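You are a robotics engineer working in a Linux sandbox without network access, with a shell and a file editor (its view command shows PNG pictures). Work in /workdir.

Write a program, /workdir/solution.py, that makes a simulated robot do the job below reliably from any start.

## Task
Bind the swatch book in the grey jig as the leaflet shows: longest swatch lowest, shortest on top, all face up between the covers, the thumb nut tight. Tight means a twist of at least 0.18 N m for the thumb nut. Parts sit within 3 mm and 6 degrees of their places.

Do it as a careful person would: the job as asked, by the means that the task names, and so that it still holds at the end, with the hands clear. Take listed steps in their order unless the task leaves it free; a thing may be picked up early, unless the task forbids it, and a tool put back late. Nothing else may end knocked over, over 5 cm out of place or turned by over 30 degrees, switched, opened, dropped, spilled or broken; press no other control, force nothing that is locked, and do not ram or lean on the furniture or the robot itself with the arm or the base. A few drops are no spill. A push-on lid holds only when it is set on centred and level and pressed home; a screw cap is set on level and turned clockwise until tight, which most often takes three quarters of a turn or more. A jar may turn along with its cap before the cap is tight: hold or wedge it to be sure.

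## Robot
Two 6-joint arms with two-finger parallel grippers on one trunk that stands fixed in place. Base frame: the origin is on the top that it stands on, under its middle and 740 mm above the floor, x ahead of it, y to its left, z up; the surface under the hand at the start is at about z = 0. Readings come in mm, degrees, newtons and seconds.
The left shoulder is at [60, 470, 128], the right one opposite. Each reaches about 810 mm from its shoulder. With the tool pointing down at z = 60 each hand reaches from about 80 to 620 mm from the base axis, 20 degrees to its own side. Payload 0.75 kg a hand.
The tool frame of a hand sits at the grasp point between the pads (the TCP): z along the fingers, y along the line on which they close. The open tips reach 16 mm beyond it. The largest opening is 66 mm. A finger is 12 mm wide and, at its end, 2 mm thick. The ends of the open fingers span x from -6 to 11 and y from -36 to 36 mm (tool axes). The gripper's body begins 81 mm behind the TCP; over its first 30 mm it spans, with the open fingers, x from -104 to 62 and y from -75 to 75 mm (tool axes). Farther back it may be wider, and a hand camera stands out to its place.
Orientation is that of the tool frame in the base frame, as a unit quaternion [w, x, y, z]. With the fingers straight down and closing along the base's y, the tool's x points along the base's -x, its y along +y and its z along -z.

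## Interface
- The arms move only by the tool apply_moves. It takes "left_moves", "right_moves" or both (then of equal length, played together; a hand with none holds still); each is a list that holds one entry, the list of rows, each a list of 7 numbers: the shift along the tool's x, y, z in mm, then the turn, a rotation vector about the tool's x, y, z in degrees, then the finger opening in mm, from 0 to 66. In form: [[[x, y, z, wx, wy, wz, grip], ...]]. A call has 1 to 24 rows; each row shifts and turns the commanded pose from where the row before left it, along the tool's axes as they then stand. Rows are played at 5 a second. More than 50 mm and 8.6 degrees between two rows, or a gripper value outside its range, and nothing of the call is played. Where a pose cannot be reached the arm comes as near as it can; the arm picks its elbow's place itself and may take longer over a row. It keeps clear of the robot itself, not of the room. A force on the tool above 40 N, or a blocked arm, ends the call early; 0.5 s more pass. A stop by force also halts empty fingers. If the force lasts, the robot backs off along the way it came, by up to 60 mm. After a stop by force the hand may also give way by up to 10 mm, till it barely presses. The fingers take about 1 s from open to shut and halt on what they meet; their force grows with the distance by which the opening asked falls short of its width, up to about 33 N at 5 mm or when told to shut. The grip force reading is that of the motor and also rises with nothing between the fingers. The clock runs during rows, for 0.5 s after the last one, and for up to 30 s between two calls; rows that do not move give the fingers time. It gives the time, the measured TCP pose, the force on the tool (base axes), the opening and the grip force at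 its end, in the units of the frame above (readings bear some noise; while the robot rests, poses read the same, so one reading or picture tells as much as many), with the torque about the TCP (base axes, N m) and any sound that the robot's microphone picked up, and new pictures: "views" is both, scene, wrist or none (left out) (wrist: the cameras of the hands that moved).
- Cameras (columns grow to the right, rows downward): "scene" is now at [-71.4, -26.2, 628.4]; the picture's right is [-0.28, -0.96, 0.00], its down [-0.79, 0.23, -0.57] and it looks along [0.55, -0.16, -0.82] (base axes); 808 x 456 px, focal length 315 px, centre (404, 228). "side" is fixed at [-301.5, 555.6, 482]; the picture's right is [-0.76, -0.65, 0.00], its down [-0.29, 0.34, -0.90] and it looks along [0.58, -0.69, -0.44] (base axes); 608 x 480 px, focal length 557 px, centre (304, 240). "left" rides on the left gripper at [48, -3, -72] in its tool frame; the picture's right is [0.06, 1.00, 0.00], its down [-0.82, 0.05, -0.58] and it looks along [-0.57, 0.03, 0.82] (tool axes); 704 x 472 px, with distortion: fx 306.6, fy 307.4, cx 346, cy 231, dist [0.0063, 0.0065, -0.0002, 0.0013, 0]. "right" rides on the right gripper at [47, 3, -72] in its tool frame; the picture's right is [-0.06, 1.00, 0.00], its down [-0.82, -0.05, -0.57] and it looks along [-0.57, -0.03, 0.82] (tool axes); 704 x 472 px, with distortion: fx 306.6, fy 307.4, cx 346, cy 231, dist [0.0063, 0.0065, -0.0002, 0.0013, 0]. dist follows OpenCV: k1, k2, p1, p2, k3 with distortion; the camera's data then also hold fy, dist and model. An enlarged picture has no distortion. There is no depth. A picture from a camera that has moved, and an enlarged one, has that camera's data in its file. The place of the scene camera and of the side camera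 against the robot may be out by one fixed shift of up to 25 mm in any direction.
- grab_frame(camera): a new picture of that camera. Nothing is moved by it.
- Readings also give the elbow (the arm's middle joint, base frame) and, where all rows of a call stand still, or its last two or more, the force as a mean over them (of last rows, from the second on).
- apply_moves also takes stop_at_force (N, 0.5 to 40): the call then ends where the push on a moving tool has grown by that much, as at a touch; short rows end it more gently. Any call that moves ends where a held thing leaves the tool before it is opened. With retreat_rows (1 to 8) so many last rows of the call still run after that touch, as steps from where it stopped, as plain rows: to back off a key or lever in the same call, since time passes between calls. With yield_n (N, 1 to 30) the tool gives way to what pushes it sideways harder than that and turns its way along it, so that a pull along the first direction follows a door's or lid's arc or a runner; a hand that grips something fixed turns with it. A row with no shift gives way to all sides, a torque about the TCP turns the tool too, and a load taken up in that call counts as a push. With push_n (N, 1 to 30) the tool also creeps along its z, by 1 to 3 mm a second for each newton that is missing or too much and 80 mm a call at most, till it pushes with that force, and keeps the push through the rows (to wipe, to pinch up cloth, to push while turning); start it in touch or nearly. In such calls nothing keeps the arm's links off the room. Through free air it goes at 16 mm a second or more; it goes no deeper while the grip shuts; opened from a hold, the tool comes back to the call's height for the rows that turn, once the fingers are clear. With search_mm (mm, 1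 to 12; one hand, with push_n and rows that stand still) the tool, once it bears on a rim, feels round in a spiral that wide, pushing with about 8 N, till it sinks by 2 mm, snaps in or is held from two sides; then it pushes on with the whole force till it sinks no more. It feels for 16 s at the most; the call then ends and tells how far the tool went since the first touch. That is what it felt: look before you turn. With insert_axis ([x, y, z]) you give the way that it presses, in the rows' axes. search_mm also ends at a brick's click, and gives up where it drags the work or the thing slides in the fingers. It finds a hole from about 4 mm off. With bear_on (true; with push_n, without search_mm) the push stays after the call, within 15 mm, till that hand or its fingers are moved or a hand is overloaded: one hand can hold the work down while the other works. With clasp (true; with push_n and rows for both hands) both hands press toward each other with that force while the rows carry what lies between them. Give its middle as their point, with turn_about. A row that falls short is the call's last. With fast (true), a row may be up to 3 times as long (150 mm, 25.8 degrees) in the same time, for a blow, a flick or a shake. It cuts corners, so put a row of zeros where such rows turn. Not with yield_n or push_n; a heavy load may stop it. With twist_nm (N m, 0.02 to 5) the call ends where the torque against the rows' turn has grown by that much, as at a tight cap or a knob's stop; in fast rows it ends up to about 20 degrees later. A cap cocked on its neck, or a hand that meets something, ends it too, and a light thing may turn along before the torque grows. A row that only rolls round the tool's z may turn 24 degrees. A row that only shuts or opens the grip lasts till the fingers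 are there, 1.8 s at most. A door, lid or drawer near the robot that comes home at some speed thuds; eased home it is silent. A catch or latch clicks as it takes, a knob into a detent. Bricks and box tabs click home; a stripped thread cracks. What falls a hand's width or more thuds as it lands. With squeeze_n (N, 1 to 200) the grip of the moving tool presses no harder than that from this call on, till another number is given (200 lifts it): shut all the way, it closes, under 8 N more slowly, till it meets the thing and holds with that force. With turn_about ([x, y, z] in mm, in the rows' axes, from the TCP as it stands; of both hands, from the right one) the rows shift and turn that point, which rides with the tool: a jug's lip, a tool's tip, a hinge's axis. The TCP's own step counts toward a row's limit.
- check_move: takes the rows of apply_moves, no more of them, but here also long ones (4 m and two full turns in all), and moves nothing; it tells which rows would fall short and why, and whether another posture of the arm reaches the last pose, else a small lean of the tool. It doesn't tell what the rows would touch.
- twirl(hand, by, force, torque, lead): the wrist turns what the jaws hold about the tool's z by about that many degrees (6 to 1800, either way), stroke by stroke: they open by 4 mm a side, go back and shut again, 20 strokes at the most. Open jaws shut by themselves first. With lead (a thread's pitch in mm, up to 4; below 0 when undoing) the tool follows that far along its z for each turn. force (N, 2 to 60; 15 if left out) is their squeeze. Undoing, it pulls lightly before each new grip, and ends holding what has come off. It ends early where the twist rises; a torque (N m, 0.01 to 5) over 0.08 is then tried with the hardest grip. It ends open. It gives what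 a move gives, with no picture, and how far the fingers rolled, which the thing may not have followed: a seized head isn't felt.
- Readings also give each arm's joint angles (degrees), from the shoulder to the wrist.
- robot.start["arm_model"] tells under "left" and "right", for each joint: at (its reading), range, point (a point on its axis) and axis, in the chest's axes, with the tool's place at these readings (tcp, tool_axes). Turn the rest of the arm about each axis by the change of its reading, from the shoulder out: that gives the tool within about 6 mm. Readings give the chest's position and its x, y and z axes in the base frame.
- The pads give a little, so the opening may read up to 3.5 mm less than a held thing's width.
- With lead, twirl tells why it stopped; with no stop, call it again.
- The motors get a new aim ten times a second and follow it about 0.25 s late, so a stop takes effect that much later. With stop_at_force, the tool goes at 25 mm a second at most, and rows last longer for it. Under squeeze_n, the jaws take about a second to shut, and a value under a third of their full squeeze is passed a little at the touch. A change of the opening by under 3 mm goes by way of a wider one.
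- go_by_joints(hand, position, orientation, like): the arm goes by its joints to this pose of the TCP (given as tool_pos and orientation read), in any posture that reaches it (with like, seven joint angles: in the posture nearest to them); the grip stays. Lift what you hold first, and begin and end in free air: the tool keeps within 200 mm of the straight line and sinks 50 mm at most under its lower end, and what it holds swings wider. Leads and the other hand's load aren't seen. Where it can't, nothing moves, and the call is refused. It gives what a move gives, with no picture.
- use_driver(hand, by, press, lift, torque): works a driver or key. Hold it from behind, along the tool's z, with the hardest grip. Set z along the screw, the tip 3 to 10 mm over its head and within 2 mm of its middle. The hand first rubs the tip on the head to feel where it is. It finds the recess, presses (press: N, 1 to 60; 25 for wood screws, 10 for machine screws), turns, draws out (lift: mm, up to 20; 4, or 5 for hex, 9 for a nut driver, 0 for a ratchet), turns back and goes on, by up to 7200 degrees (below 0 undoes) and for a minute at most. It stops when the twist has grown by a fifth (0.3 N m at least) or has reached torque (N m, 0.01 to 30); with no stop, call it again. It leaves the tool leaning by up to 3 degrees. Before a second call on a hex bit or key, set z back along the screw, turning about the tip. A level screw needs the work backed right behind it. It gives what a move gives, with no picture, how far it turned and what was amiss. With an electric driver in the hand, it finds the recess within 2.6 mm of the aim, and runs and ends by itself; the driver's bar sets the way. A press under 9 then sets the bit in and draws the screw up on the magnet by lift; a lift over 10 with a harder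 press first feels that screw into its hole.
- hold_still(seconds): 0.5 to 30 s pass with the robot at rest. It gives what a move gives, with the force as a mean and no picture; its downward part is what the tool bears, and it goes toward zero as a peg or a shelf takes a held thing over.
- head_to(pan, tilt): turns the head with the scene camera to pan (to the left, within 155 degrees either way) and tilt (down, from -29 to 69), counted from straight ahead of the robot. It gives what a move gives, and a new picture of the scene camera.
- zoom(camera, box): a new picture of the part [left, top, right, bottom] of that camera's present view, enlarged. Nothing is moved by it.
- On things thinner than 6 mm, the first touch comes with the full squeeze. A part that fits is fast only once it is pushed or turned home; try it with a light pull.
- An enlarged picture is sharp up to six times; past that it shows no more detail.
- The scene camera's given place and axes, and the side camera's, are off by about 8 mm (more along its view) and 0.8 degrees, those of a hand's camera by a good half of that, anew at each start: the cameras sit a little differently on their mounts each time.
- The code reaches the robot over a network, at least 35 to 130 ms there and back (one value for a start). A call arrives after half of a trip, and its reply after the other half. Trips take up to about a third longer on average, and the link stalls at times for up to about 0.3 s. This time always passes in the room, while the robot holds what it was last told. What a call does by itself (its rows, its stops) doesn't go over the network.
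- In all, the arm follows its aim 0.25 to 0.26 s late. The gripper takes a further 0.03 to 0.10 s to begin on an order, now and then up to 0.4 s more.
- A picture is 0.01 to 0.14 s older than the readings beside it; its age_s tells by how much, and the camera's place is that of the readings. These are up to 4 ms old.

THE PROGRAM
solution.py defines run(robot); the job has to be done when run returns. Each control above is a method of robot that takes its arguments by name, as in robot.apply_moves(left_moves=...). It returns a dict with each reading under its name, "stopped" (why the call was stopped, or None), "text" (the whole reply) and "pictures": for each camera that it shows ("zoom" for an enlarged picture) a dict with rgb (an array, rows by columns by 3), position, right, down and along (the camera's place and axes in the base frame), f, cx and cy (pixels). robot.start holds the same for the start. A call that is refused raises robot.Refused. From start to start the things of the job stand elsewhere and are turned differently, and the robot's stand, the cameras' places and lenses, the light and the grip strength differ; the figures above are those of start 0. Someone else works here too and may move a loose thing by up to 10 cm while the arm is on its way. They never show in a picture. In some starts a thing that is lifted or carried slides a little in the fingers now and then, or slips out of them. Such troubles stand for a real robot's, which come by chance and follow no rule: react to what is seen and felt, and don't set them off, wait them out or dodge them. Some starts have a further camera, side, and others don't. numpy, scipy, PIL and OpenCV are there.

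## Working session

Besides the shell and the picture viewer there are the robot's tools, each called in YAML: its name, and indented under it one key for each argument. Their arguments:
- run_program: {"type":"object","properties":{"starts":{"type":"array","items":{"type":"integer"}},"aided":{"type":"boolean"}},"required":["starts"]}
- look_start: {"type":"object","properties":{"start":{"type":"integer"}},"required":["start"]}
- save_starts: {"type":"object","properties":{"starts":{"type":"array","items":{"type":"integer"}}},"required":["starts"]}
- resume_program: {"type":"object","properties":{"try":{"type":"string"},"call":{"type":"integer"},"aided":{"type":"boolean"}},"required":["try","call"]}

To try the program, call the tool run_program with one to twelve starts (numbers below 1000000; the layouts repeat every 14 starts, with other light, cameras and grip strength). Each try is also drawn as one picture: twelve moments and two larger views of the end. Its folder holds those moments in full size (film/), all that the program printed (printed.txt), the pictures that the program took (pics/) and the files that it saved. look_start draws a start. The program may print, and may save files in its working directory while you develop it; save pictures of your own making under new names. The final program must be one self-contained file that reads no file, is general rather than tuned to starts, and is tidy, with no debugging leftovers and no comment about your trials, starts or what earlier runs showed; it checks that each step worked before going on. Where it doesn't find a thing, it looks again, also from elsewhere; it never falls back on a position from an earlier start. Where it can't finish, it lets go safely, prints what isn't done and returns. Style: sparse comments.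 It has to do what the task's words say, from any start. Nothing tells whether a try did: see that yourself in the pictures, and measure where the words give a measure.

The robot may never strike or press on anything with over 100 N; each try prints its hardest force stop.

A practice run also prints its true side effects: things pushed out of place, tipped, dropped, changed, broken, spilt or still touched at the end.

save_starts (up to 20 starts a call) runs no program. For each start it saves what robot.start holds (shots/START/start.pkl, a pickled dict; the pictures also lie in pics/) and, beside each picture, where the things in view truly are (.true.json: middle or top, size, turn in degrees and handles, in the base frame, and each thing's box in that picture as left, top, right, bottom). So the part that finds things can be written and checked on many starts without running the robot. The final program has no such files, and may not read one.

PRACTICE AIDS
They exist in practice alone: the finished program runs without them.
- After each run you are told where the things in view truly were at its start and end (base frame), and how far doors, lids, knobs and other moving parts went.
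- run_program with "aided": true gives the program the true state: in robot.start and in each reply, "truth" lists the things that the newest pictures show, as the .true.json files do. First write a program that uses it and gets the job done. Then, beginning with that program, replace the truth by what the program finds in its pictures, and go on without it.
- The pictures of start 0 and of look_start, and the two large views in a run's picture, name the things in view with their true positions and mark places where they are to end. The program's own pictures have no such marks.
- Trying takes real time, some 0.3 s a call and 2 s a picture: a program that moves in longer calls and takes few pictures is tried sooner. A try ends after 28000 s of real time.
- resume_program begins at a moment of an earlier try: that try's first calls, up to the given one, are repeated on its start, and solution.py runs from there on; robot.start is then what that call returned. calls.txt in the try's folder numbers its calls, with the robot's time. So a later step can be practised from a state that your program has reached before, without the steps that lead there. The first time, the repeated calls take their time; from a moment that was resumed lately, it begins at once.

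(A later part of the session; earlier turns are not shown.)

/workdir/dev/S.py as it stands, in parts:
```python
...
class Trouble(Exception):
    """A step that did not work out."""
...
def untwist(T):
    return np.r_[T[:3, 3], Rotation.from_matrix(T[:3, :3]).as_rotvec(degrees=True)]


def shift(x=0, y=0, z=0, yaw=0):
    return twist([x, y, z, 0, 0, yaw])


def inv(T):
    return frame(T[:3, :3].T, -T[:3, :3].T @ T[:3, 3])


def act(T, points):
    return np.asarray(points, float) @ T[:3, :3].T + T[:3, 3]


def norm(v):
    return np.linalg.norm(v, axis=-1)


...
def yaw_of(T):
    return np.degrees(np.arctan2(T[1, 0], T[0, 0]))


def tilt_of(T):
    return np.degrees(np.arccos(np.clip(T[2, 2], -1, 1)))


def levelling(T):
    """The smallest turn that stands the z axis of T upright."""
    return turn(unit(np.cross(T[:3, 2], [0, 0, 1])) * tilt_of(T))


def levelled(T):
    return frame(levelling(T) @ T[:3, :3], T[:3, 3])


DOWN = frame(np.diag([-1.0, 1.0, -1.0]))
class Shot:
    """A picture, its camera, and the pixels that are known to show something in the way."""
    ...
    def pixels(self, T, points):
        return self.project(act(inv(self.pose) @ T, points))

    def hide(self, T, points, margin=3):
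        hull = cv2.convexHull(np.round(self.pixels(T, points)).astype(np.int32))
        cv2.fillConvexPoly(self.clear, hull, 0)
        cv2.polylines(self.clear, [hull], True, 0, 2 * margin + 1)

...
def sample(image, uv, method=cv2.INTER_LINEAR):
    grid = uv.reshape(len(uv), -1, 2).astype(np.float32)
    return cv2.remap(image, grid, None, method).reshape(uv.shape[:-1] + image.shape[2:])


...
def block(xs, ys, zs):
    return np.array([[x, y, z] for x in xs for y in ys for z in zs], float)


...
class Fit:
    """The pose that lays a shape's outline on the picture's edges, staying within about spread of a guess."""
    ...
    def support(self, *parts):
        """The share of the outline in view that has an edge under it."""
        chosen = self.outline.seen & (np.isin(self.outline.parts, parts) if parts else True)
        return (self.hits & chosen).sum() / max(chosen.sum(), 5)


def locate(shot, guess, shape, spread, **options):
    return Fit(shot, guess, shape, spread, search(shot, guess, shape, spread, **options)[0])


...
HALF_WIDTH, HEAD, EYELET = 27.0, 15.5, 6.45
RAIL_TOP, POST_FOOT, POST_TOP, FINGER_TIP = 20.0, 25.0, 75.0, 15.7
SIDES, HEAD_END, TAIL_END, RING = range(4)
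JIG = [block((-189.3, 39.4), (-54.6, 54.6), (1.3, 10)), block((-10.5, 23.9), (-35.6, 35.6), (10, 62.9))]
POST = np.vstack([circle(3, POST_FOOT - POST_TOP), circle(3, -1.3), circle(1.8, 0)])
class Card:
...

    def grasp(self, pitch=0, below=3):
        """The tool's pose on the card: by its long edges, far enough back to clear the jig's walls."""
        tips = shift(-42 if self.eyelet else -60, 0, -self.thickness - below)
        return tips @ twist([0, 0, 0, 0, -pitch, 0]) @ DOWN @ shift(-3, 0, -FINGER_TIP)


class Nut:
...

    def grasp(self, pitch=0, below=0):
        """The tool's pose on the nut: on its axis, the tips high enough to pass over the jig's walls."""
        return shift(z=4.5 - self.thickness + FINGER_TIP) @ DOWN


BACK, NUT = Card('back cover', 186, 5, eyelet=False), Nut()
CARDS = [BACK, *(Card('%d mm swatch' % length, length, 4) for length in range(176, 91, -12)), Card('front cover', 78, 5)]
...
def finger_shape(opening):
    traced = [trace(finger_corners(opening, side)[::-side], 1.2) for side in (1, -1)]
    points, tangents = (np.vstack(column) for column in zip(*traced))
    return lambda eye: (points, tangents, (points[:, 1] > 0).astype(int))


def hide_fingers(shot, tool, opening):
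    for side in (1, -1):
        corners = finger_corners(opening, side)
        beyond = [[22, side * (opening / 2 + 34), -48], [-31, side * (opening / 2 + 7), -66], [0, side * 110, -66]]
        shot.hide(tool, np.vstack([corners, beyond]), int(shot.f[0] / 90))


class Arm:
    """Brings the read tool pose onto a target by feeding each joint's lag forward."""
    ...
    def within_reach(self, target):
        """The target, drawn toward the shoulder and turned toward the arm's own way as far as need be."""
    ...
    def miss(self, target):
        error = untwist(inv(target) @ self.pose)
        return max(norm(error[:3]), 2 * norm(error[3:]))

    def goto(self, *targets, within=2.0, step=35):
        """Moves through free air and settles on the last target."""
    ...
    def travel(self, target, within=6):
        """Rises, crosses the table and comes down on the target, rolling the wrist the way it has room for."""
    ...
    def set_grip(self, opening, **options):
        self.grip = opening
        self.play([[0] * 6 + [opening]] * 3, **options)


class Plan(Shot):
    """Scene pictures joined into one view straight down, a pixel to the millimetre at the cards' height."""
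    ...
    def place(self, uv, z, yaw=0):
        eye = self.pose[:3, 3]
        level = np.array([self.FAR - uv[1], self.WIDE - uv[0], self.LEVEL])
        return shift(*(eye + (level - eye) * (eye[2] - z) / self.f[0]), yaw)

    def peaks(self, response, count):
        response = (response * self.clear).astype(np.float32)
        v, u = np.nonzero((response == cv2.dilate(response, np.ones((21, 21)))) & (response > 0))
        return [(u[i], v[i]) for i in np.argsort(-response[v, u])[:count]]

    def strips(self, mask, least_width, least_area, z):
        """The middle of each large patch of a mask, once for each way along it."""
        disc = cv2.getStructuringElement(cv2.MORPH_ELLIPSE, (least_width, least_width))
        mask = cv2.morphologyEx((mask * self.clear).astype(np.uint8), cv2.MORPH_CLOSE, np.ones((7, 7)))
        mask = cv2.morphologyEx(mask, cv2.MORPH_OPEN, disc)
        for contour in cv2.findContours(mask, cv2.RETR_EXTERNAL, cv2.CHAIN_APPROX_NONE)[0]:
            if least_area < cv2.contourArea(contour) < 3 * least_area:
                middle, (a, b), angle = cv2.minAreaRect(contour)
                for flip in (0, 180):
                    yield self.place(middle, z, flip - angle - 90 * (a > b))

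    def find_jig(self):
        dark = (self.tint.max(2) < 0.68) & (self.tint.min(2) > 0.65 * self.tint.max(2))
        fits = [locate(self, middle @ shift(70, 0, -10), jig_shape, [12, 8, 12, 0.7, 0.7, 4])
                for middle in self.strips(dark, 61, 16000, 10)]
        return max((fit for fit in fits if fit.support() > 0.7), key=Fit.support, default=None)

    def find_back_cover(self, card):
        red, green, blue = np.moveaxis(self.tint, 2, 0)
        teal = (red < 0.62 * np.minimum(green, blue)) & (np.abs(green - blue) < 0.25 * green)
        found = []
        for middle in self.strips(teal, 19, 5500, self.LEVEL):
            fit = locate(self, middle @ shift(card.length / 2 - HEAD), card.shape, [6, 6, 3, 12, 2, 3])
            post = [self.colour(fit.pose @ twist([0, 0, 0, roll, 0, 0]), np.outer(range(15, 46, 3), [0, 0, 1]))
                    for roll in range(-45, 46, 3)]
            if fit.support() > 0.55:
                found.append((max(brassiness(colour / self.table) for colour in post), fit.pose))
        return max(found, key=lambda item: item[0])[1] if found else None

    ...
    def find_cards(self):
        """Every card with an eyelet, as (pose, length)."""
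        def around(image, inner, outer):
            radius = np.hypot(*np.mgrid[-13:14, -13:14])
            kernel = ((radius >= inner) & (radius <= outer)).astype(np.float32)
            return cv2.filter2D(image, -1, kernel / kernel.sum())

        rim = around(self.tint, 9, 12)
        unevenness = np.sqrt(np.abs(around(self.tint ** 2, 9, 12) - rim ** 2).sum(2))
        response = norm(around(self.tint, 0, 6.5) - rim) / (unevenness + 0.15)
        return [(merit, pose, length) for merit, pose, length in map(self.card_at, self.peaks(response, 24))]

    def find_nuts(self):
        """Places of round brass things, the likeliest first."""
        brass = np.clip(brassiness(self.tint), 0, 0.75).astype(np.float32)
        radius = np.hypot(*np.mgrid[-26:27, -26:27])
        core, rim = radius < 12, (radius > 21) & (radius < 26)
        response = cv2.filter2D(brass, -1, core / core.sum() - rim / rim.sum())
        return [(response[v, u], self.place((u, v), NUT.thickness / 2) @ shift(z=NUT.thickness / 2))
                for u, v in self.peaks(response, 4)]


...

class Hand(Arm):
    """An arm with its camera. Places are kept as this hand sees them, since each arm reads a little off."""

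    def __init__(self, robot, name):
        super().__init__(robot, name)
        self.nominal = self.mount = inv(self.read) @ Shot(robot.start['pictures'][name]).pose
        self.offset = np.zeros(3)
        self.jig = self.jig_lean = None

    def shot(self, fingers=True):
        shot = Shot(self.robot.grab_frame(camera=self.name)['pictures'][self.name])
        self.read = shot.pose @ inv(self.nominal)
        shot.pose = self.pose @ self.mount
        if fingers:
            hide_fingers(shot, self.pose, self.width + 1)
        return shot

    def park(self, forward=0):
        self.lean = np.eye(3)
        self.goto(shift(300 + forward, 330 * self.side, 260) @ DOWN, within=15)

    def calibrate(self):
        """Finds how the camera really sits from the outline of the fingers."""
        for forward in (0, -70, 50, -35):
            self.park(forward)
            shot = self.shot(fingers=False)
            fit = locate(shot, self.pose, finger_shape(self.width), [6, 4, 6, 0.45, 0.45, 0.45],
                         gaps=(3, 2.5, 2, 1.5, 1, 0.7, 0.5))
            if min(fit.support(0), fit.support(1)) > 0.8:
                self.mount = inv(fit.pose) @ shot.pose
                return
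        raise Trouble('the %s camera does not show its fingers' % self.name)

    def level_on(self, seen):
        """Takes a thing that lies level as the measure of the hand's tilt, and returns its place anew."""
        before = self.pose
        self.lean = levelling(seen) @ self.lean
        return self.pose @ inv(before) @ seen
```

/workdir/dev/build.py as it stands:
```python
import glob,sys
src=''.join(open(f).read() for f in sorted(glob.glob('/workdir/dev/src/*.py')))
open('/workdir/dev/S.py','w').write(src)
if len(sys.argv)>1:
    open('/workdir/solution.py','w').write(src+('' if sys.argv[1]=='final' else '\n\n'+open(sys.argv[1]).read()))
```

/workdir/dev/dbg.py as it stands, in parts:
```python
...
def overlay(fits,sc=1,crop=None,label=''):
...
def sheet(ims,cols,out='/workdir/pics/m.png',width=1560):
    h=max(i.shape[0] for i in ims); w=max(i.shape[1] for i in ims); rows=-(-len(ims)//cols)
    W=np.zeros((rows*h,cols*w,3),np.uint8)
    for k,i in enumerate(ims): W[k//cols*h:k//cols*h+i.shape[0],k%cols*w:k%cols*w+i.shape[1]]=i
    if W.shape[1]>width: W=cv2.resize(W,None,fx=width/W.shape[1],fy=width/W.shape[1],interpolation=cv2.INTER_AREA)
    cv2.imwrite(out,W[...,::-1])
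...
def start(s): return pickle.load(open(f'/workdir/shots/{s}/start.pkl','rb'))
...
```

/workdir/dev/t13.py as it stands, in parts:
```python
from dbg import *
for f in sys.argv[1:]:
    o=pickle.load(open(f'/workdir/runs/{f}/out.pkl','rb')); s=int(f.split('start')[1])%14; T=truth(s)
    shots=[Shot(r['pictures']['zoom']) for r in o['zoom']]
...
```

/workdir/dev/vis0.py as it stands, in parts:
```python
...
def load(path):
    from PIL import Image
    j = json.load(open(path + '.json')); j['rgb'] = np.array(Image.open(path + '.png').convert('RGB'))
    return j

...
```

```bash
cd /workdir; python3 - <<'E'
p='dev/src/e_survey.py'; s=open(p).read()
s=s.replace('''    def find_back_cover(self, card):''','''    def find_back_cover(self):
        """Poses of the long teal card, first those with a brass post at their head."""''')
s=s.replace('''self.strips(teal, 19, 5500, self.LEVEL):
            fit = locate(self, middle @ shift(card.length / 2 - HEAD), card.shape, [6, 6, 3, 12, 2, 3])''','''self.strips(teal, 19, 4300, self.LEVEL):
            fit = locate(self, middle @ inv(BACK.middle), BACK.shape, [6, 6, 3, 12, 2, 3])''')
s=s.replace('''        return max(found, key=lambda item: item[0])[1] if found else None''','''        return [pose for _, pose in sorted(found, key=lambda item: -item[0])]''')
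s=s.replace('''        """Every card with an eyelet, as (pose, length)."""''','''        """Every card with an eyelet, as (length, pose)."""''')
s=s.replace('''        return [(merit, pose, length) for merit, pose, length in map(self.card_at, self.peaks(response, 24))]''','''        return [(length, pose) for merit, pose, length in map(self.card_at, self.peaks(response, 24)) if merit > 4]''')
s=s.replace('''        return [(response[v, u], self.place((u, v), NUT.thickness / 2) @ shift(z=NUT.thickness / 2))
                for u, v in self.peaks(response, 4)]
''','''        return [self.place((u, v), NUT.thickness / 2) @ shift(z=NUT.thickness / 2)
                for u, v in self.peaks(response, 3) if response[v, u] > 0.35]

    def bare_spots(self, part):
        """Places on the table between the arms for a part and the fingers beside it, the barest first."""
        marks = norm(self.tint - cv2.GaussianBlur(self.tint, (0, 0), 6)) + 0.2 * norm(self.tint - 1)
        marks = np.where(self.clear, marks, 1).astype(np.float32)
        area = block(np.arange(-part.length / 2 - 15, part.length / 2 + 16, 4), np.arange(-44, 45, 4), [0])
        spots = [shift(x, y, 0, yaw) for x in range(100, 361, 15) for y in range(-150, 151, 15)
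                 for yaw in range(-80, 81, 20)]
        spots.sort(key=lambda spot: (sample(marks, self.pixels(spot, area)) ** 4).mean())
        return [spot @ inv(part.middle) @ shift(z=part.thickness) for spot in spots]
''')
s=s.replace("if least_area < cv2.contourArea(contour) < 3 * least_area:","if least_area < cv2.contourArea(contour) < 4 * least_area:")
open(p,'w').write(s)

open('dev/src/f_hand.py','w').write('''

class Hand(Arm):
    """An arm with its camera. Places are kept as this hand sees them, since each arm reads a little off."""

    def __init__(self, robot, name):
        super().__init__(robot, name)
        self.nominal = self.mount = inv(self.read) @ Shot(robot.start['pictures'][name]).pose
        self.offset = np.eye(4)
        self.jig = self.jig_lean = None
        self.part = self.held = None

    def shot(self, fingers=True):
        shot = Shot(self.robot.grab_frame(camera=self.name)['pictures'][self.name])
        self.read = shot.pose @ inv(self.nominal)
        shot.pose = self.pose @ self.mount
        if fingers:
            hide_fingers(shot, self.pose, self.width + 1)
        return shot

    def park(self, forward=0):
        spot = shift(300 + forward, 330 * self.side, 260) @ DOWN
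        if norm(spot[:3, 3] - self.read[:3, 3]) > 25:
            self.travel(spot, within=20)

    def rise(self, height):
        if self.read[2, 3] < height - 8:
            self.goto(self.within_reach(shift(z=height - self.read[2, 3]) @ self.pose), within=10)

    def calibrate(self):
        """Finds how the camera really sits from the outline of the fingers."""
        for forward in (0, -70, 50, -35):
            self.park(forward)
            shot = self.shot(fingers=False)
            fit = locate(shot, self.pose, finger_shape(self.width), [6, 4, 6, 0.45, 0.45, 0.45],
                         gaps=(3, 2.5, 2, 1.5, 1, 0.7, 0.5))
            if min(fit.support(0), fit.support(1)) > 0.8:
                self.mount = inv(fit.pose) @ shot.pose
                return
        raise Trouble('the %s camera does not show its fingers' % self.name)

    def level_on(self, seen):
        """Takes a thing that lies level as the measure of the hand's tilt, and returns its place anew."""
        before = self.pose
        self.lean = levelling(seen) @ self.lean
        return self.pose @ inv(before) @ seen

    def see_jig(self, shot, spread):
        fit = locate(shot, self.jig, jig_shape, spread)
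        if fit.support() < 0.6:
            raise Trouble('the %s camera does not show the jig' % self.name)
        self.jig, self.jig_lean = self.level_on(fit.pose), self.lean
        shot.pose = self.pose @ self.mount

    def see(self, part, guess, spread, shot=None):
        fit = locate(shot or self.shot(), guess, part.shape, spread)
        if not part.shown_by(fit):
            raise Trouble('the %s is not where it was' % part.name)
        return fit

    def holds(self, part):
        return part.width - 5 < self.width < part.width + 3 and self.grip < self.width

    def see_held(self, spread):
        """Measures how the held part sits in the fingers, and returns the picture."""
        if not self.holds(self.part):
            raise Trouble('the %s has slipped out' % self.part.name)
        fit = self.see(self.part, self.pose @ self.held, spread)
        self.held = inv(self.pose) @ fit.pose
        return fit.shot

    def seize(self, part, pose, pitch=0):
        """Comes down on a part by sight and shuts the fingers on it."""
        grasp = part.grasp(pitch, np.clip(pose[2, 3] - part.thickness - 5, 0.5, 3))
        self.travel(pose @ shift(z=30) @ grasp, within=3)
        pose = self.see(part, pose, [3, 3, 3, 1.5, 1.5, 1.5]).pose
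        if part is not NUT and tilt_of(pose) < 3:
            pose = self.level_on(pose)
        self.grip = min(part.width + 18, 66)
        self.goto(pose @ shift(z=10) @ grasp, within=1.5)
        pose = self.see(part, pose, [1.5, 1.5, 1.5, 0.7, 0.7, 0.7]).pose
        for _ in range(3):
            self.move(pose @ grasp, step=12)
            if self.miss(pose @ grasp) < 1.5:
                break
        self.part, self.held = part, inv(self.pose) @ pose
        self.set_grip(0)
        if not self.holds(part):
            raise Trouble('the fingers missed the %s' % part.name)

    def let_go(self):
        self.set_grip(66)
        self.part = self.held = None
''')

p='dev/src/c_things.py'; s=open(p).read()
s=s.replace('''    def grasp(self, pitch=0, below=3):''','''    def shown_by(self, fit):
        return fit.support(SIDES) > 0.55 and fit.support(HEAD_END, RING) > 0.4

    def grasp(self, pitch=0, below=3):''')
s=s.replace('''    def grasp(self, pitch=0, below=0):''','''    def shown_by(self, fit):
        return fit.support() > 0.5

    def grasp(self, pitch=0, below=0):''')
open(p,'w').write(s)

open('dev/src/g_job.py','w').write('''

class Binder:
    STAND_OFF, CRUISE = 40, 105

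    def __init__(self, robot):
        self.robot = robot
        self.hands = [Hand(robot, 'left'), Hand(robot, 'right')]
        self.jig = self.plan = self.cards = None
        self.camera_lift = 0
        self.post = np.zeros(2)
        self.height = RAIL_TOP
        self.acquainted = set()

    def survey(self, forward=0):
        for hand in self.hands:
            hand.park(forward)
        scene = Shot(self.robot.head_to(pan=0, tilt=52)['pictures']['scene'])
        shots = []
        for xs in ((40, 370), (300, 660)):
            for ys in ((-640, 30), (-30, 640)):
                uv = scene.pixels(np.eye(4), block(xs, ys, [Plan.LEVEL]))
                box = np.r_[np.maximum(uv.min(0), 0), np.minimum(uv.max(0), scene.rgb.shape[1::-1])]
                shots.append(Shot(self.robot.zoom(camera='scene', box=[int(v) for v in box])['pictures']['zoom']))
        if self.jig is None:
            fit = Plan(shots).find_jig()
            if fit is None:
                raise Trouble('the jig is not to be seen')
            self.jig, self.camera_lift = shift(*fit.pose[:2, 3], 0, yaw_of(fit.pose)), -fit.pose[2, 3]
        for shot in shots:
            shot.pose[2, 3] += self.camera_lift
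        self.plan = Plan(shots)
        self.cards = self.plan.find_cards()

    def prepare(self):
        for hand in self.hands:
            hand.calibrate()
        self.survey()
        for hand in self.hands:
            self.call_on(hand)
            hand.jig = self.jig
            hand.travel(hand.within_reach(self.jig @ shift(-120, 0, 130) @ DOWN))
            hand.see_jig(hand.shot(), [20, 20, 10, 2.5, 2.5, 3])
            hand.offset = shift(*(hand.jig[:3, 3] - self.jig[:3, 3]))

    def call_on(self, hand):
        for other in self.hands:
            if other is not hand:
                other.park()

    def whereabouts(self, part):
        if part is BACK:
            return self.plan.find_back_cover()
        if part is NUT:
            return self.plan.find_nuts()
        likely = sorted(self.cards, key=lambda card: abs(card[0] - part.length))
        return [pose for length, pose in likely[:3]
                if abs(length - part.length) < 18 and norm(pose[:2, 3] - self.jig[:2, 3]) > 45]

    def facing(self, hand, part, pose):
        """The nut is round: the hand takes it so that its body points away from the back of the table."""
        if part is not NUT:
            return pose
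        return shift(*pose[:3, 3], hand.side * np.interp(pose[0, 3], [250, 420], [-60, 70]))

    def ease_at(self, hand, part, pose, pitch=0):
        tool = self.facing(hand, part, hand.offset @ pose) @ part.grasp(pitch)
        return hand.ease(tool, shift(z=80) @ tool)

    def way_for(self, part, pose):
        """The hand and pitch to take a part with, and whether that hand reaches the jig with it too."""
        for pitch in (0, 10, 20):
            def ease(hand):
                over_post = [hand.jig @ shift(z=z) @ part.grasp(pitch) for z in (self.height, POST_TOP + 25)]
                return min(self.ease_at(hand, part, pose, pitch), hand.ease(*over_post))

            hand = max(self.hands, key=ease)
            if ease(hand) > 28:
                return hand, pitch, True
        return max(self.hands, key=lambda hand: self.ease_at(hand, part, pose)), 0, False

    def stand_off(self, hand, part, pitch):
        return hand.jig @ shift(-self.STAND_OFF, 0, POST_TOP + 4 + part.thickness) @ part.grasp(pitch)

    def fetch(self, part, guess):
        """Picks a part up. Returns the hand, and its pitch if it can go on to the jig."""
        hand, pitch, direct = self.way_for(part, guess)
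        self.call_on(hand)
        if direct and (hand, pitch) not in self.acquainted:
            hand.lean = hand.jig_lean
            hand.travel(self.stand_off(hand, CARDS[1], pitch), within=3)
            hand.see_jig(hand.shot(), [5, 5, 5, 1, 1, 1])
            self.acquainted.add((hand, pitch))
        guess = self.facing(hand, part, hand.offset @ guess)
        hand.travel(hand.within_reach(levelled(guess) @ part.middle @ shift(35 - part.length / 2, 0, 110) @ DOWN))
        wide = [18, 18, 4, 0.1, 0.1, 0] if part is NUT else [18, 18, 10, 2.5, 2.5, 4]
        fit = hand.see(part, guess, wide)
        if part is not NUT and fit.support(TAIL_END) < 0.5:
            raise Trouble('this is not the %s' % part.name)
        pose = hand.level_on(fit.pose) if part is not NUT and tilt_of(fit.pose) < 4 else fit.pose
        hand.seize(part, pose, pitch)
        hand.rise(self.CRUISE)
        return hand, pitch if direct else None

    def set_aside(self, hand):
        """Lays the held part on the bare table where the hand nearer the jig can take it. Returns that place."""
        part = hand.part
        binder = max(self.hands, key=lambda other: other.side * self.jig[1, 3])
        for spot in self.plan.bare_spots(part)[:600]:
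            if min(self.ease_at(other, part, spot) for other in (hand, binder)) > 30:
                break
        else:
            raise Trouble('there is no room to lay the %s down' % part.name)
        hand.see_held([2, 2, 2, 2, 3, 1.5])
        tool = self.facing(hand, part, hand.offset @ spot) @ inv(hand.held)
        hand.travel(shift(z=60) @ tool)
        hand.goto(shift(z=12) @ tool, within=3)
        hand.move(shift(z=0 if part is NUT else 2) @ tool, step=10)
        hand.let_go()
        hand.rise(self.CRUISE)
        return spot

    def carrying(self, hand, x, y, bottom):
        """The tool's pose that holds the part level with its underside at this height."""
        return hand.jig @ shift(x, y, bottom + hand.part.thickness) @ inv(hand.held)

    def sight(self, hand):
        """Holds the part just short of the post and measures the two in one picture."""
        hand.lean = hand.jig_lean
        hand.travel(self.carrying(hand, -self.STAND_OFF, 0, POST_TOP + 16))
        for _ in range(4):
            hand.goto(self.carrying(hand, self.post[0] - self.STAND_OFF, self.post[1], POST_TOP + 4), within=1.5)
            shot = hand.see_held([3, 1.5, 2, 2, 3, 1.5])
            if hand.miss(self.carrying(hand, self.post[0] - self.STAND_OFF, self.post[1], POST_TOP + 4)) < 3:
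                break
        shot.hide(hand.pose @ hand.held, hand.part.solid)
        if hand.part is BACK:
            shot.hide(hand.pose @ hand.held @ shift(z=POST_TOP - POST_FOOT), POST)
        fit = Fit(shot, hand.jig, jig_shape, [1.5, 1.5, 1, 0.3, 0.3, 0.3])
        if fit.support() > 0.6:
            hand.jig = fit.pose
        if hand.part is not BACK:
            self.see_post(hand, shot)

    def see_post(self, hand, shot):
        fit = locate(shot, hand.jig @ shift(*self.post, POST_TOP), tip_shape, [1.5, 1.5, 0, 0, 0, 0],
                     gaps=(1.5, 1, 0.7, 0.5), count=300)
        if fit.support() > 0.6:
            self.post = (inv(hand.jig) @ fit.pose)[:2, 3]

    def underside(self, hand):
        return (inv(hand.jig) @ hand.pose @ hand.held)[2, 3] - hand.part.thickness

    def thread(self, hand):
        """Brings the held part's hole down over the post's tip."""
        for _ in range(5):
            self.sight(hand)
            hand.goto(self.carrying(hand, *self.post, POST_TOP + 9), within=2)
            hand.see_held([1, 0.5, 1, 0.7, 1.5, 0.7])
            hand.goto(self.carrying(hand, *self.post, POST_TOP + 3.5), within=0.9, step=8)
            hand.move(self.carrying(hand, *self.post, POST_TOP - 7), step=5, learn=False)
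            hand.see_held([1, 0.5, 2.5, 1, 4, 1])
            if self.underside(hand) < POST_TOP - 1.5:
                return
            hand.goto(self.carrying(hand, *self.post, POST_TOP + 10), within=3)
        raise Trouble('the %s does not go onto the post' % hand.part.name)

    def lower(self, hand):
        """Takes the held card down between the walls, easing it back from the end wall, and lets go."""
        floor = self.height + (0.5 if hand.part is BACK else 4.5)
        for _ in range(12):
            before = self.underside(hand)
            goal = max(before - 16, floor)
            hand.move(self.carrying(hand, -0.7, 0, goal), step=8, learn=goal == floor and before < floor + 5)
            if self.underside(hand) > goal + 5 or self.underside(hand) < floor + 1.2:
                hand.see_held([1, 0.5, 2.5, 1, 4, 1])
            if self.underside(hand) < floor + 1.2:
                break
            if self.underside(hand) > goal + 6:
                hand.move(self.carrying(hand, -2, 0, self.underside(hand) + 3), step=8, learn=False)
        hand.let_go()

    def inspect(self, hand, card, pitch):
        """The pose in the jig of the card that was put in last."""
        hand.rise(self.CRUISE - 10)
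        hand.goto(self.stand_off(hand, card, pitch), within=2)
        shot = hand.shot()
        hand.see_jig(shot, [2, 2, 2, 0.5, 0.5, 0.5])
        fit = hand.see(card, hand.jig @ shift(*self.post, self.height + card.thickness), [1.5, 1.5, 3, 1, 2, 1.5], shot)
        self.see_post(hand, shot)
        return inv(hand.jig) @ fit.pose

    def lay(self, hand, pitch):
        card = hand.part
        if card is BACK:
            self.sight(hand)
            hand.goto(self.carrying(hand, -1, 0, POST_TOP - 4), within=1)
        else:
            self.thread(hand)
        for _ in range(4):
            self.lower(hand)
            pose = self.inspect(hand, card, pitch)
            astray = max(norm(act(pose, [x, 0, 0])[:2] - [x, 0]) for x in (0, card.middle[0, 3]))
            if astray < 2.2 and abs(pose[2, 3] - card.thickness - self.height) < 2 and tilt_of(pose) < 2:
                self.height += card.thickness
                return
            hand.seize(card, hand.jig @ pose, pitch)
        raise Trouble('the %s does not lie square' % card.name)

    def screw(self, hand):
        self.thread(hand)

    def add(self, part):
        places = self.whereabouts(part)
        for _ in range(8):
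            try:
                if not places:
                    self.survey()
                    places = self.whereabouts(part)
                if places:
                    hand, pitch = self.fetch(part, places.pop(0))
                    if pitch is None:
                        places = [self.set_aside(hand)]
                    elif part is NUT:
                        return self.screw(hand)
                    else:
                        return self.lay(hand, pitch)
            except Trouble as trouble:
                print('Trying again:', trouble)
                if any(hand.part for hand in self.hands):
                    raise
        raise Trouble('the %s could not be put in' % part.name)


def run(robot):
    binder = Binder(robot)
    binder.prepare()
    for part in CARDS + [NUT]:
        binder.add(part)
''')
open('dev/h.py','w').write('''import pickle, sys, time, traceback
np.set_printoptions(precision=1, suppress=True, linewidth=200)
LOG, SHOTS, FITS = [], [], []
def log(*a): LOG.append(' '.join(str(x) for x in a))
def caller():
    f, names = sys._getframe(2), []
    while f and len(names) < 2:
        if f.f_code.co_name not in ('locate', 'see', '<listcomp>', 'wrapped', '<genexpr>'): names.append(f.f_code.co_name)
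        f = f.f_back
    return '/'.join(names[::-1])
_fit = Fit.__init__
BINDER = []
def fit_init(self, shot, guess, shape, spread, start=None):
    _fit(self, shot, guess, shape, spread, start)
    if not hasattr(shot, 'index'):
        shot.index = len(SHOTS)
        SHOTS.append(cv2.imencode('.png', shot.rgb.clip(0, 255).astype(np.uint8), [cv2.IMWRITE_PNG_COMPRESSION, 1])[1])
    what = getattr(getattr(shape, '__self__', None), 'name', shape.__name__)
    meta = dict(pose=shot.pose.copy(), f=shot.f, centre=shot.centre, dist=shot.dist, clear=np.packbits(shot.clear), size=shot.clear.shape)
    FITS.append((caller(), what, shot.index, meta, guess, spread, self.pose))
    log('  #%d' % (len(FITS) - 1), caller(), what, untwist(self.pose), 'd', untwist(inv(guess) @ self.pose), 'sup', [round(float(self.support(p)), 2) for p in np.unique(self.outline.parts)])
Fit.__init__ = fit_init
CALLS = [0]
class Counting:
    def __init__(self, robot): self._r = robot
    def __getattr__(self, name):
        v = getattr(self._r, name)
        if not callable(v) or name == 'Refused': return v
        def wrapped(**k):
            CALLS[0] += 1
            r = v(**k)
            if r.get('stopped'): log('  STOPPED', name, r['stopped'])
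            if name not in ('apply_moves', 'grab_frame', 'zoom', 'head_to'): log('  ', name, k, r['text'][:600].replace('\\n', ' | '))
            elif 'sound' in r['text'] or 'heard' in r['text']: log('  SOUND', [l for l in r['text'].split('\\n') if 'sound' in l or 'heard' in l])
            return r
        return wrapped
_move = Arm.move
def move(self, *targets, **k):
    ok = _move(self, *targets, **k)
    if k.get('step', 35) < 20 or not ok:
        extra = ''
        if self.part is not None: extra = 'part %s' % untwist(inv(self.jig) @ self.pose @ self.held)
        log('    mv', caller(), 'miss', (self.pose[:3, 3] - targets[-1][:3, 3]), 'F', self.reply[self.name + '_wrist_force'], 'w', self.width, extra)
    return ok
Arm.move = move
def traced(cls, name):
    inner = getattr(cls, name)
    def wrapped(self, *a, **k):
        log('%s %s call %d t %.0f' % (name, [getattr(x, 'name', '') for x in (self, *a) if hasattr(x, 'name')], CALLS[0], max(h.reply['t'] for h in BINDER[0].hands)))
        try: r = inner(self, *a, **k)
        except Trouble as t:
            log('TROUBLE in', name, t); raise
        if name == 'inspect': log('   IN JIG', untwist(r), 'want z', self.height + a[1].thickness, 'post', self.post)
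        if name == 'way_for': log('   way', r[0].name, r[1:])
        return r
    setattr(cls, name, wrapped)
for n in ('survey', 'add', 'way_for', 'set_aside', 'sight', 'lower', 'inspect', 'screw', 'recover', 'finish'):
    if hasattr(Binder, n): traced(Binder, n)
traced(Hand, 'seize')
_init = Binder.__init__
def init(self, robot): _init(self, robot); BINDER[:] = [self]
Binder.__init__ = init
_run = run
def run(robot):
    t0 = time.time()
    try: (globals().get('experiment') or _run)(Counting(robot))
    except Exception:
        log(traceback.format_exc()); print(traceback.format_exc()[-700:])
    finally:
        log('END real %.0f calls %d' % (time.time() - t0, CALLS[0]))
        open('log.txt', 'w').write('\\n'.join(LOG)); pickle.dump((SHOTS, FITS), open('rec.pkl', 'wb'))
''')
open('dev/build.py','w').write('''import glob,sys
src=''.join(open(f).read() for f in sorted(glob.glob('/workdir/dev/src/*.py')))
open('/workdir/dev/S.py','w').write(src)
if len(sys.argv)>1:
    open('/workdir/solution.py','w').write(src+('' if sys.argv[1]=='final' else ''.join('\\n\\n'+open(f).read() for f in sys.argv[1:])))
''')
s=open('dev/dbg.py').read()
s+='''
def rundir(run): return sorted(glob.glob(f'/workdir/runs/{run}*'))[0] if not os.path.isdir(f'/workdir/runs/{run}') else f'/workdir/runs/{run}'
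class Rec:
    def __init__(self,run): self.shots,self.fits=pickle.load(open(rundir(run)+'/rec.pkl','rb'))
    def shot(self,i):
        tag,what,k,m,guess,spread,pose=self.fits[i]
        sh=Shot.__new__(Shot); sh.rgb=cv2.imdecode(self.shots[k],1).astype(np.float32); vars(sh).update(m); sh.clear=np.unpackbits(m['clear'])[:m['size'][0]*m['size'][1]].reshape(m['size']); return sh
    def shape(self,i):
        w=self.fits[i][1]
        return {p.name:p.shape for p in CARDS+[NUT]}.get(w) or globals().get(w) or finger_shape(66)
    def show(self,i,sc=1,crop=None):
        tag,what,k,m,guess,spread,pose=self.fits[i]
        f=Fit(self.shot(i),pose,self.shape(i),[0]*6); return overlay(f,sc,crop,f'{i} {tag} {what}')
'''
open('dev/dbg.py','w').write(s)
open('dev/v.py','w').write('''from dbg import *
r=Rec(sys.argv[1]); ims=[r.show(int(i)) for i in sys.argv[2:]]; sheet(ims,2 if len(ims)<=4 else 3)
''')
E
python3 dev/build.py dev/h.py; python3 -c "import solution"
```

```text
(no output)
```

run_program:
  starts: [3]
  aided: true

```text
start 3: the program ran to its end; ended at 195 s after 98 calls; force stops 0; side effects: swatch blue is still touched; picture: runs/012_start3/film.png
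truly, at the start (base frame, mm): back cover middle [453.0, 165.0, 43.0], turned 0.0 degrees; grey swatch middle [289.0, -230.0, 18.0], turned -96.0 degrees; blue swatch middle [255.0, 295.0, 18.0], turned -75.0 degrees; green swatch middle [305.0, 132.0, 18.0], turned -75.0 degrees; yellow swatch middle [288.0, -401.0, 18.0], turned -96.0 degrees; orange swatch middle [251.0, 382.0, 18.0], turned -75.0 degrees; pink swatch middle [328.0, -149.0, 18.0], turned -96.0 degrees; purple swatch middle [316.0, -318.0, 18.0], turned -96.0 degrees; white swatch middle [312.0, 222.0, 18.0], turned -75.0 degrees; front cover middle [444.0, -172.0, 19.0], turned -163.0 degrees; thumb nut middle [484.0, -252.0, 8.0], turned 87.0 degrees; card rest middle [285.0, -272.0, 8.0], turned -96.0 degrees; card rest middle [453.0, 165.0, 8.0], turned 0.0 degrees; card rest middle [444.0, -172.0, 8.0], turned -163.0 degrees; card rest middle [266.0, 254.0, 8.0], turned -75.0 degrees; leaflet middle [629.0, 49.0, 133.0], turned -84.0 degrees
truly, at the end (base frame, mm): back cover middle [299.0, -1.0, 47.0], turned -90.0 degrees; grey swatch middle [289.0, -230.0, 18.0], turned -96.0 degrees; blue swatch middle [303.0, -3.0, 69.0], turned -89.0 degrees; green swatch middle [305.0, 132.0, 18.0], turned -75.0 degrees; yellow swatch middle [288.0, -401.0, 18.0], turned -96.0 degrees; orange swatch middle [251.0, 382.0, 18.0], turned -75.0 degrees; pink swatch middle [328.0, -149.0, 18.0], turned -96.0 degrees; purple swatch middle [316.0, -318.0, 18.0], turned -96.0 degrees; white swatch middle [312.0, 222.0, 18.0], turned -75.0 degrees; front cover middle [444.0, -172.0, 19.0], turned -163.0 degrees; thumb nut middle [484.0, -252.0, 8.0], turned 87.0 degrees; card rest middle [444.0, -172.0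, 8.0], turned -163.0 degrees; card rest middle [453.0, 165.0, 8.0], turned 0.0 degrees; card rest middle [285.0, -272.0, 8.0], turned -96.0 degrees; card rest middle [266.0, 254.0, 8.0], turned -75.0 degrees; leaflet middle [629.0, 49.0, 133.0], turned -84.0 degrees
Trying again: this is not the 176 mm swatch
Trying again: the 176 mm swatch is not where it was
^^^^^^^^^^^^^^^
  File "solution.py", line 915, in add
    return self.lay(hand, pitch)
           ~~~~~~~~^^^^^^^^^^^^^
  File "solution.py", line 889, in lay
    self.lower(hand)
    ~~~~~~~~~~^^^^^^
  File "solution.py", line 979, in wrapped
    try: r = inner(self, *a, **k)
             ~~~~~^^^^^^^^^^^^^^^
  File "solution.py", line 864, in lower
    hand.see_held([1, 0.5, 2.5, 1, 4, 1])
    ~~~~~~~~~~~~~^^^^^^^^^^^^^^^^^^^^^^^^
  File "solution.py", line 663, in see_held
    fit = self.see(self.part, self.pose @ self.held, spread)
  File "solution.py", line 653, in see
    raise Trouble('the %s is not where it was' % part.name)
<run_path>.Trouble: the 176 mm swatch is not where it was
```

```bash
cd /workdir; cut -c1-210 runs/012_start3/log.txt | head -70
```

```text
  #0 prepare/calibrate <lambda> [300.7 329.  259.    0.  179.6  -0.7] d [-2.1 -1.7  0.6  0.1 -0.4 -0.2] sup [0.95, 0.97]
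  #1 prepare/calibrate <lambda> [ 299.1 -329.5  260.    -0.2  179.9    0.2] d [ 0.   1.2 -0.7  0.2 -0.2  0. ] sup [0.97, 0.96]
survey [] call 4 t 9
  #2 survey/find_jig jig_shape [ 104.6 -566.    -7.     0.1    0.1  -90. ] d [-4.   4.5 -7.   0.   0.1  0. ] sup [0.26, 0.05]
  #3 survey/find_jig jig_shape [ 105.1 -416.8   -7.7    0.1   -0.2   89.9] d [13.2 -5.  -7.7 -0.  -0.2 -0.1] sup [0.19]
  #4 survey/find_jig jig_shape [ 96.7 453.3  13.2  -0.2   0.  -79.7] d [-21.7  -4.4  13.2  -0.1  -0.1  10.3] sup [0.24, 0.38]
  #5 survey/find_jig jig_shape [101.7 576.4   6.8  -0.1  -0.   90.1] d [ 4.9 -0.6  6.8 -0.1  0.   0.1] sup [0.23, 0.05]
  #6 survey/find_jig jig_shape [366.9  -0.9   8.8  -0.2   0.4  -0.2] d [-12.1   0.1   8.8  -0.2   0.4  -0.2] sup [1.0, 1.0]
  #7 survey/find_jig jig_shape [216.7  -0.4  10.7   0.6   0.3 179.8] d [22.3 -0.7 10.7  0.2 -0.4 -0.2] sup [0.89]
  #8 prepare/see_jig jig_shape [371.4   3.2  -4.8   0.2   1.4   0.5] d [ 4.6  4.1 -4.8  0.2  1.4  0.7] sup [1.0, 1.0]
  #9 prepare/see_jig jig_shape [370.9 -12.6  -5.3  -1.    3.1  -1. ] d [  4.1 -11.7  -5.3  -1.    3.1  -0.8] sup [1.0, 1.0]
add ['back cover'] call 14 t 42
  #10 whereabouts/find_back_cover back cover [449.8  84.9  19.2  -3.5   4.9 -88.8] d [ 1.1  5.3 -0.8 -5.3  0.9  1.2] sup [0.99, 0.9, 1.0]
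  #11 whereabouts/find_back_cover back cover [447.7 240.3  20.4   5.2   2.8  91.7] d [-0.7 -3.2  0.4  5.1 -1.5  1.8] sup [0.99, 0.95, 1.0]
way_for ['back cover'] call 14 t 42
   way left (0, True)
  #12 fetch/see_jig jig_shape [375.1   1.9  -1.6  -0.1  -0.    0.5] d [ 0.6 -0.9  0.2 -0.1 -0.   0. ] sup [1.0, 1.0]
  #13 add/fetch back cover [451.2 241.3  17.8   0.3   1.3  90.7] d [-2.5  4.2 -1.1 -4.1  2.2 -1.1] sup [1.0, 0.94, 0.86]
seize ['left', 'back cover'] call 22 t 64
  #14 fetch/seize back cover [452.2 242.1  20.3  -0.9  -0.6  91.2] d [-0.5  0.9  1.  -1.   0.2  0.5] sup [1.0, 0.89, 0.0]
  #15 fetch/seize back cover [451.4 242.3  20.2   0.   -0.1  91.3] d [ 0.1  0.1 -0.4 -0.  -0.1  0.1] sup [1.0, 0.89, 0.0]
    mv fetch/seize miss [ 0.4 -0.1 -0.9] F [-0.3, 0.5, 2.0] w 65.8 
sight ['left'] call 29 t 77
  #16 sight/see_held back cover [332.4   0.8  84.9  -0.3   0.2   0.6] d [-2.4 -0.5  3.3 -0.3  0.2  0.2] sup [0.75, 0.89, 0.0]
  #17 sight/see_held back cover [332.6   0.7  83.5   0.    0.3   0.5] d [-2.  -0.9  1.2  0.1 -0.  -0.1] sup [0.86, 0.83, 0.0]
  #18 sight/see_held back cover [343.1   1.8  83.9   0.3  -0.8   0.8] d [ 7.9  0.1  1.1  0.3 -0.4  0.4] sup [0.74, 0.94, 0.0]
  #19 sight/see_held back cover [333.    1.8  82.5  -0.1   0.    0.6] d [-2.2 -0.4  0.5 -0.2 -0.   0.1] sup [0.76, 0.72, 0.0]
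  #20 lay/sight jig_shape [375.1   2.5  -1.5   0.   -0.    0.5] d [ 0.   0.4  0.1  0.  -0.  -0. ] sup [0.0, 1.0]
lower ['left'] call 44 t 99
    mv lay/lower miss [ 0.5 -1.   0.9] F [0.7, -0.5, 1.5] w 52.9 part [-0.2 -1.  60.7 -0.1 -0.1  0. ]
    mv lay/lower miss [ 0.4 -1.6  0.8] F [0.2, -0.5, 1.0] w 52.9 part [-0.3 -1.5 45.3  0.1  0.3  0. ]
    mv lay/lower miss [ 0.7 -1.7  2.9] F [-1.4, 1.8, 3.3] w 52.9 part [-0.  -1.5 32.   0.1  0.1  0.2]
    mv lay/lower miss [ 1.3 -2.1  5.5] F [2.9, -5.6, 2.3] w 52.9 part [ 0.6 -2.  31.1 -0.2 -0.1  0. ]
  #21 lower/see_held back cover [375.9   1.4  24.2   0.   -0.5   0.2] d [ 0.1  0.9 -5.3  0.1 -0.5 -0.4] sup [0.96, 0.89, 0.0]
inspect ['left', 'back cover'] call 50 t 109
  #22 inspect/see_jig jig_shape [375.2   2.5  -1.4   0.   -0.    0.5] d [ 0.  -0.1  0.2 -0.   0.   0.1] sup [1.0, 1.0]
  #23 lay/inspect back cover [375.7   1.6  24.4  -0.1  -0.5   0.1] d [ 0.5 -0.8  0.7 -0.1 -0.5 -0.4] sup [0.96, 0.89, 0.0]
  #24 inspect/see_post tip_shape [376.5   1.5  73.6  -0.   -0.    0.5] d [ 1.4 -0.9  0.  -0.  -0.  -0. ] sup [0.82]
   IN JIG [ 0.5 -0.8 25.7 -0.1 -0.5 -0.4] want z 25.0 post [ 1.4 -0.9]
add ['176 mm swatch'] call 54 t 113
way_for ['176 mm swatch'] call 54 t 113
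   way right (0, True)
  #25 fetch/see_jig jig_shape [377.6  -8.1   1.8   0.5   0.1  -1. ] d [-0.3  2.3  0.4  0.5  0.1  0. ] sup [1.0, 1.0]
  #26 add/fetch 176 mm swatch [ 362.4 -245.5   19.6    0.9    0.4   -7.8] d [-1.9  2.8 -1.8  0.9  0.5 -1.8] sup [0.98, 0.72, 0.45, 1.0]
way_for ['176 mm swatch'] call 60 t 132
   way left (0, True)
  #27 add/fetch 176 mm swatch [331.2 315.4   7.1  -0.    0.5  15.7] d [ 11.6  -1.1 -11.1   0.    0.5   1.7] sup [1.0, 1.0, 1.0, 0.46]
seize ['left', '176 mm swatch'] call 63 t 140
  #28 fetch/seize 176 mm swatch [330.5 315.7   9.2  -1.9   3.2  15.1] d [-1.5  0.6  1.  -1.4  3.4 -0.6] sup [0.65, 1.0, 0.0, 0.18]
  #29 fetch/seize 176 mm swatch [328.1 317.2  12.1  -0.8   2.4  16.9] d [-2.1  1.9  2.8  0.9 -1.   1.8] sup [0.64, 1.0, 0.0, 0.43]
    mv fetch/seize miss [ 1.5 -0.7  0.3] F [0.8, 0.5, 1.7] w 65.9 
    mv fetch/seize miss [-0.3 -0.1 -0.3] F [1.5, 0.2, 1.3] w 65.9 
sight ['left'] call 73 t 156
  #30 sight/see_held 176 mm swatch [334.1   0.1  87.8   0.7  -4.3   1.7] d [-2.7 -1.7  5.3  0.8 -4.5  1.1] sup [0.91, 1.0, 0.0, 0.36]
  #31 sight/see_held 176 mm swatch [334.6   0.9  81.7  -0.   -4.4   0.2] d [-1.7 -0.2  0.1 -0.1 -4.5 -0.3] sup [0.75, 1.0, 0.0, 0.29]
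  #32 sight/see_held 176 mm swatch [337.    2.1  81.1  -0.2  -0.2   0.8] d [ 0.2 -0.   0.1 -0.  -0.3  0.1] sup [0.84, 1.0, 0.0, 0.32]
  #33 thread/sight jig_shape [375.    1.7  -0.4  -0.    0.3  -0. ] d [-0.2 -0.7  1.  -0.   0.3 -0.6] sup [1.0, 0.97]
  #34 sight/see_post tip_shape [376.1   0.8  74.6  -0.    0.3  -0. ] d [-0.6 -0.1 -0.  -0.   0.  -0. ] sup [0.96]
  #35 thread/see_held 176 mm swatch [375.    0.8  87.1   0.    0.5  -0.3] d [ 0.1 -0.   0.  -0.  -0.  -0.1] sup [0.82, 1.0, 0.0, 0.32]
    mv thread/goto miss [ 0.6 -1.   0.2] F [3.2, -5.7, 1.7] w 52.8 part [ 1.5 -2.1 82.9 -0.2 -0.5 -0.1]
    mv thread/goto miss [0.3 0.3 0.6] F [-5.6, 7.7, -2.1] w 52.8 part [ 1.1 -0.7 83.2  0.1 -0.2 -0.1]
    mv lay/thread miss [-0.7 -1.   2.3] F [-3.0, 4.6, 4.2] w 52.8 part [-0.  -1.9 74.1 -0.   0.3  0.1]
  #36 thread/see_held 176 mm swatch [375.6  -0.3  73.4   0.1   0.5   0.1] d [ 0.2 -0.2 -0.2  0.1 -0.1  0.1] sup [0.77, 1.0, 0.0, 0.29]
lower ['left'] call 87 t 177
    mv lay/lower miss [ 1.2 -2.6 14.1] F [3.1, -5.5, 7.4] w 52.8 part [ 0.5 -2.7 72.4 -1.1 -0.7  0.1]
  #37 lower/see_held 176 mm swatch [377.1  -1.   73.2  -1.8   0.3  -0.8] d [ 1.2 -0.1  1.3 -0.7  0.6 -0.9] sup [0.75, 1.0, 0.0, 0.43]
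    mv lay/lower miss [ 0.1 -1.2  0.4] F [-5.7, 9.2, -1.4] w 52.8 part [-1.9 -1.2 77.   0.3  0.1 -0.1]
    mv lay/lower miss [-0.  -2.3 12.3] F [1.9, -5.3, 5.4] w 52.8 part [-0.7 -2.6 73.5 -0.7 -0.5 -0.2]
  #38 lower/see_held 176 mm swatch [375.   -1.   73.2  -1.   -0.3  -0.2] d [ 0.4 -0.1  0.  -0.2 -0.1  0. ] sup [0.75, 1.0, 0.0, 0.36]
    mv lay/lower miss [-0.3 -0.6  0.1] F [-6.1, 8.5, -1.7] w 52.8 part [-2.3 -0.6 76.5 -0.   0.2 -0. ]
```

```bash
cd /workdir/dev; python3 v.py 012 16 18 26 28 37 38
```

```text
(no output)
```

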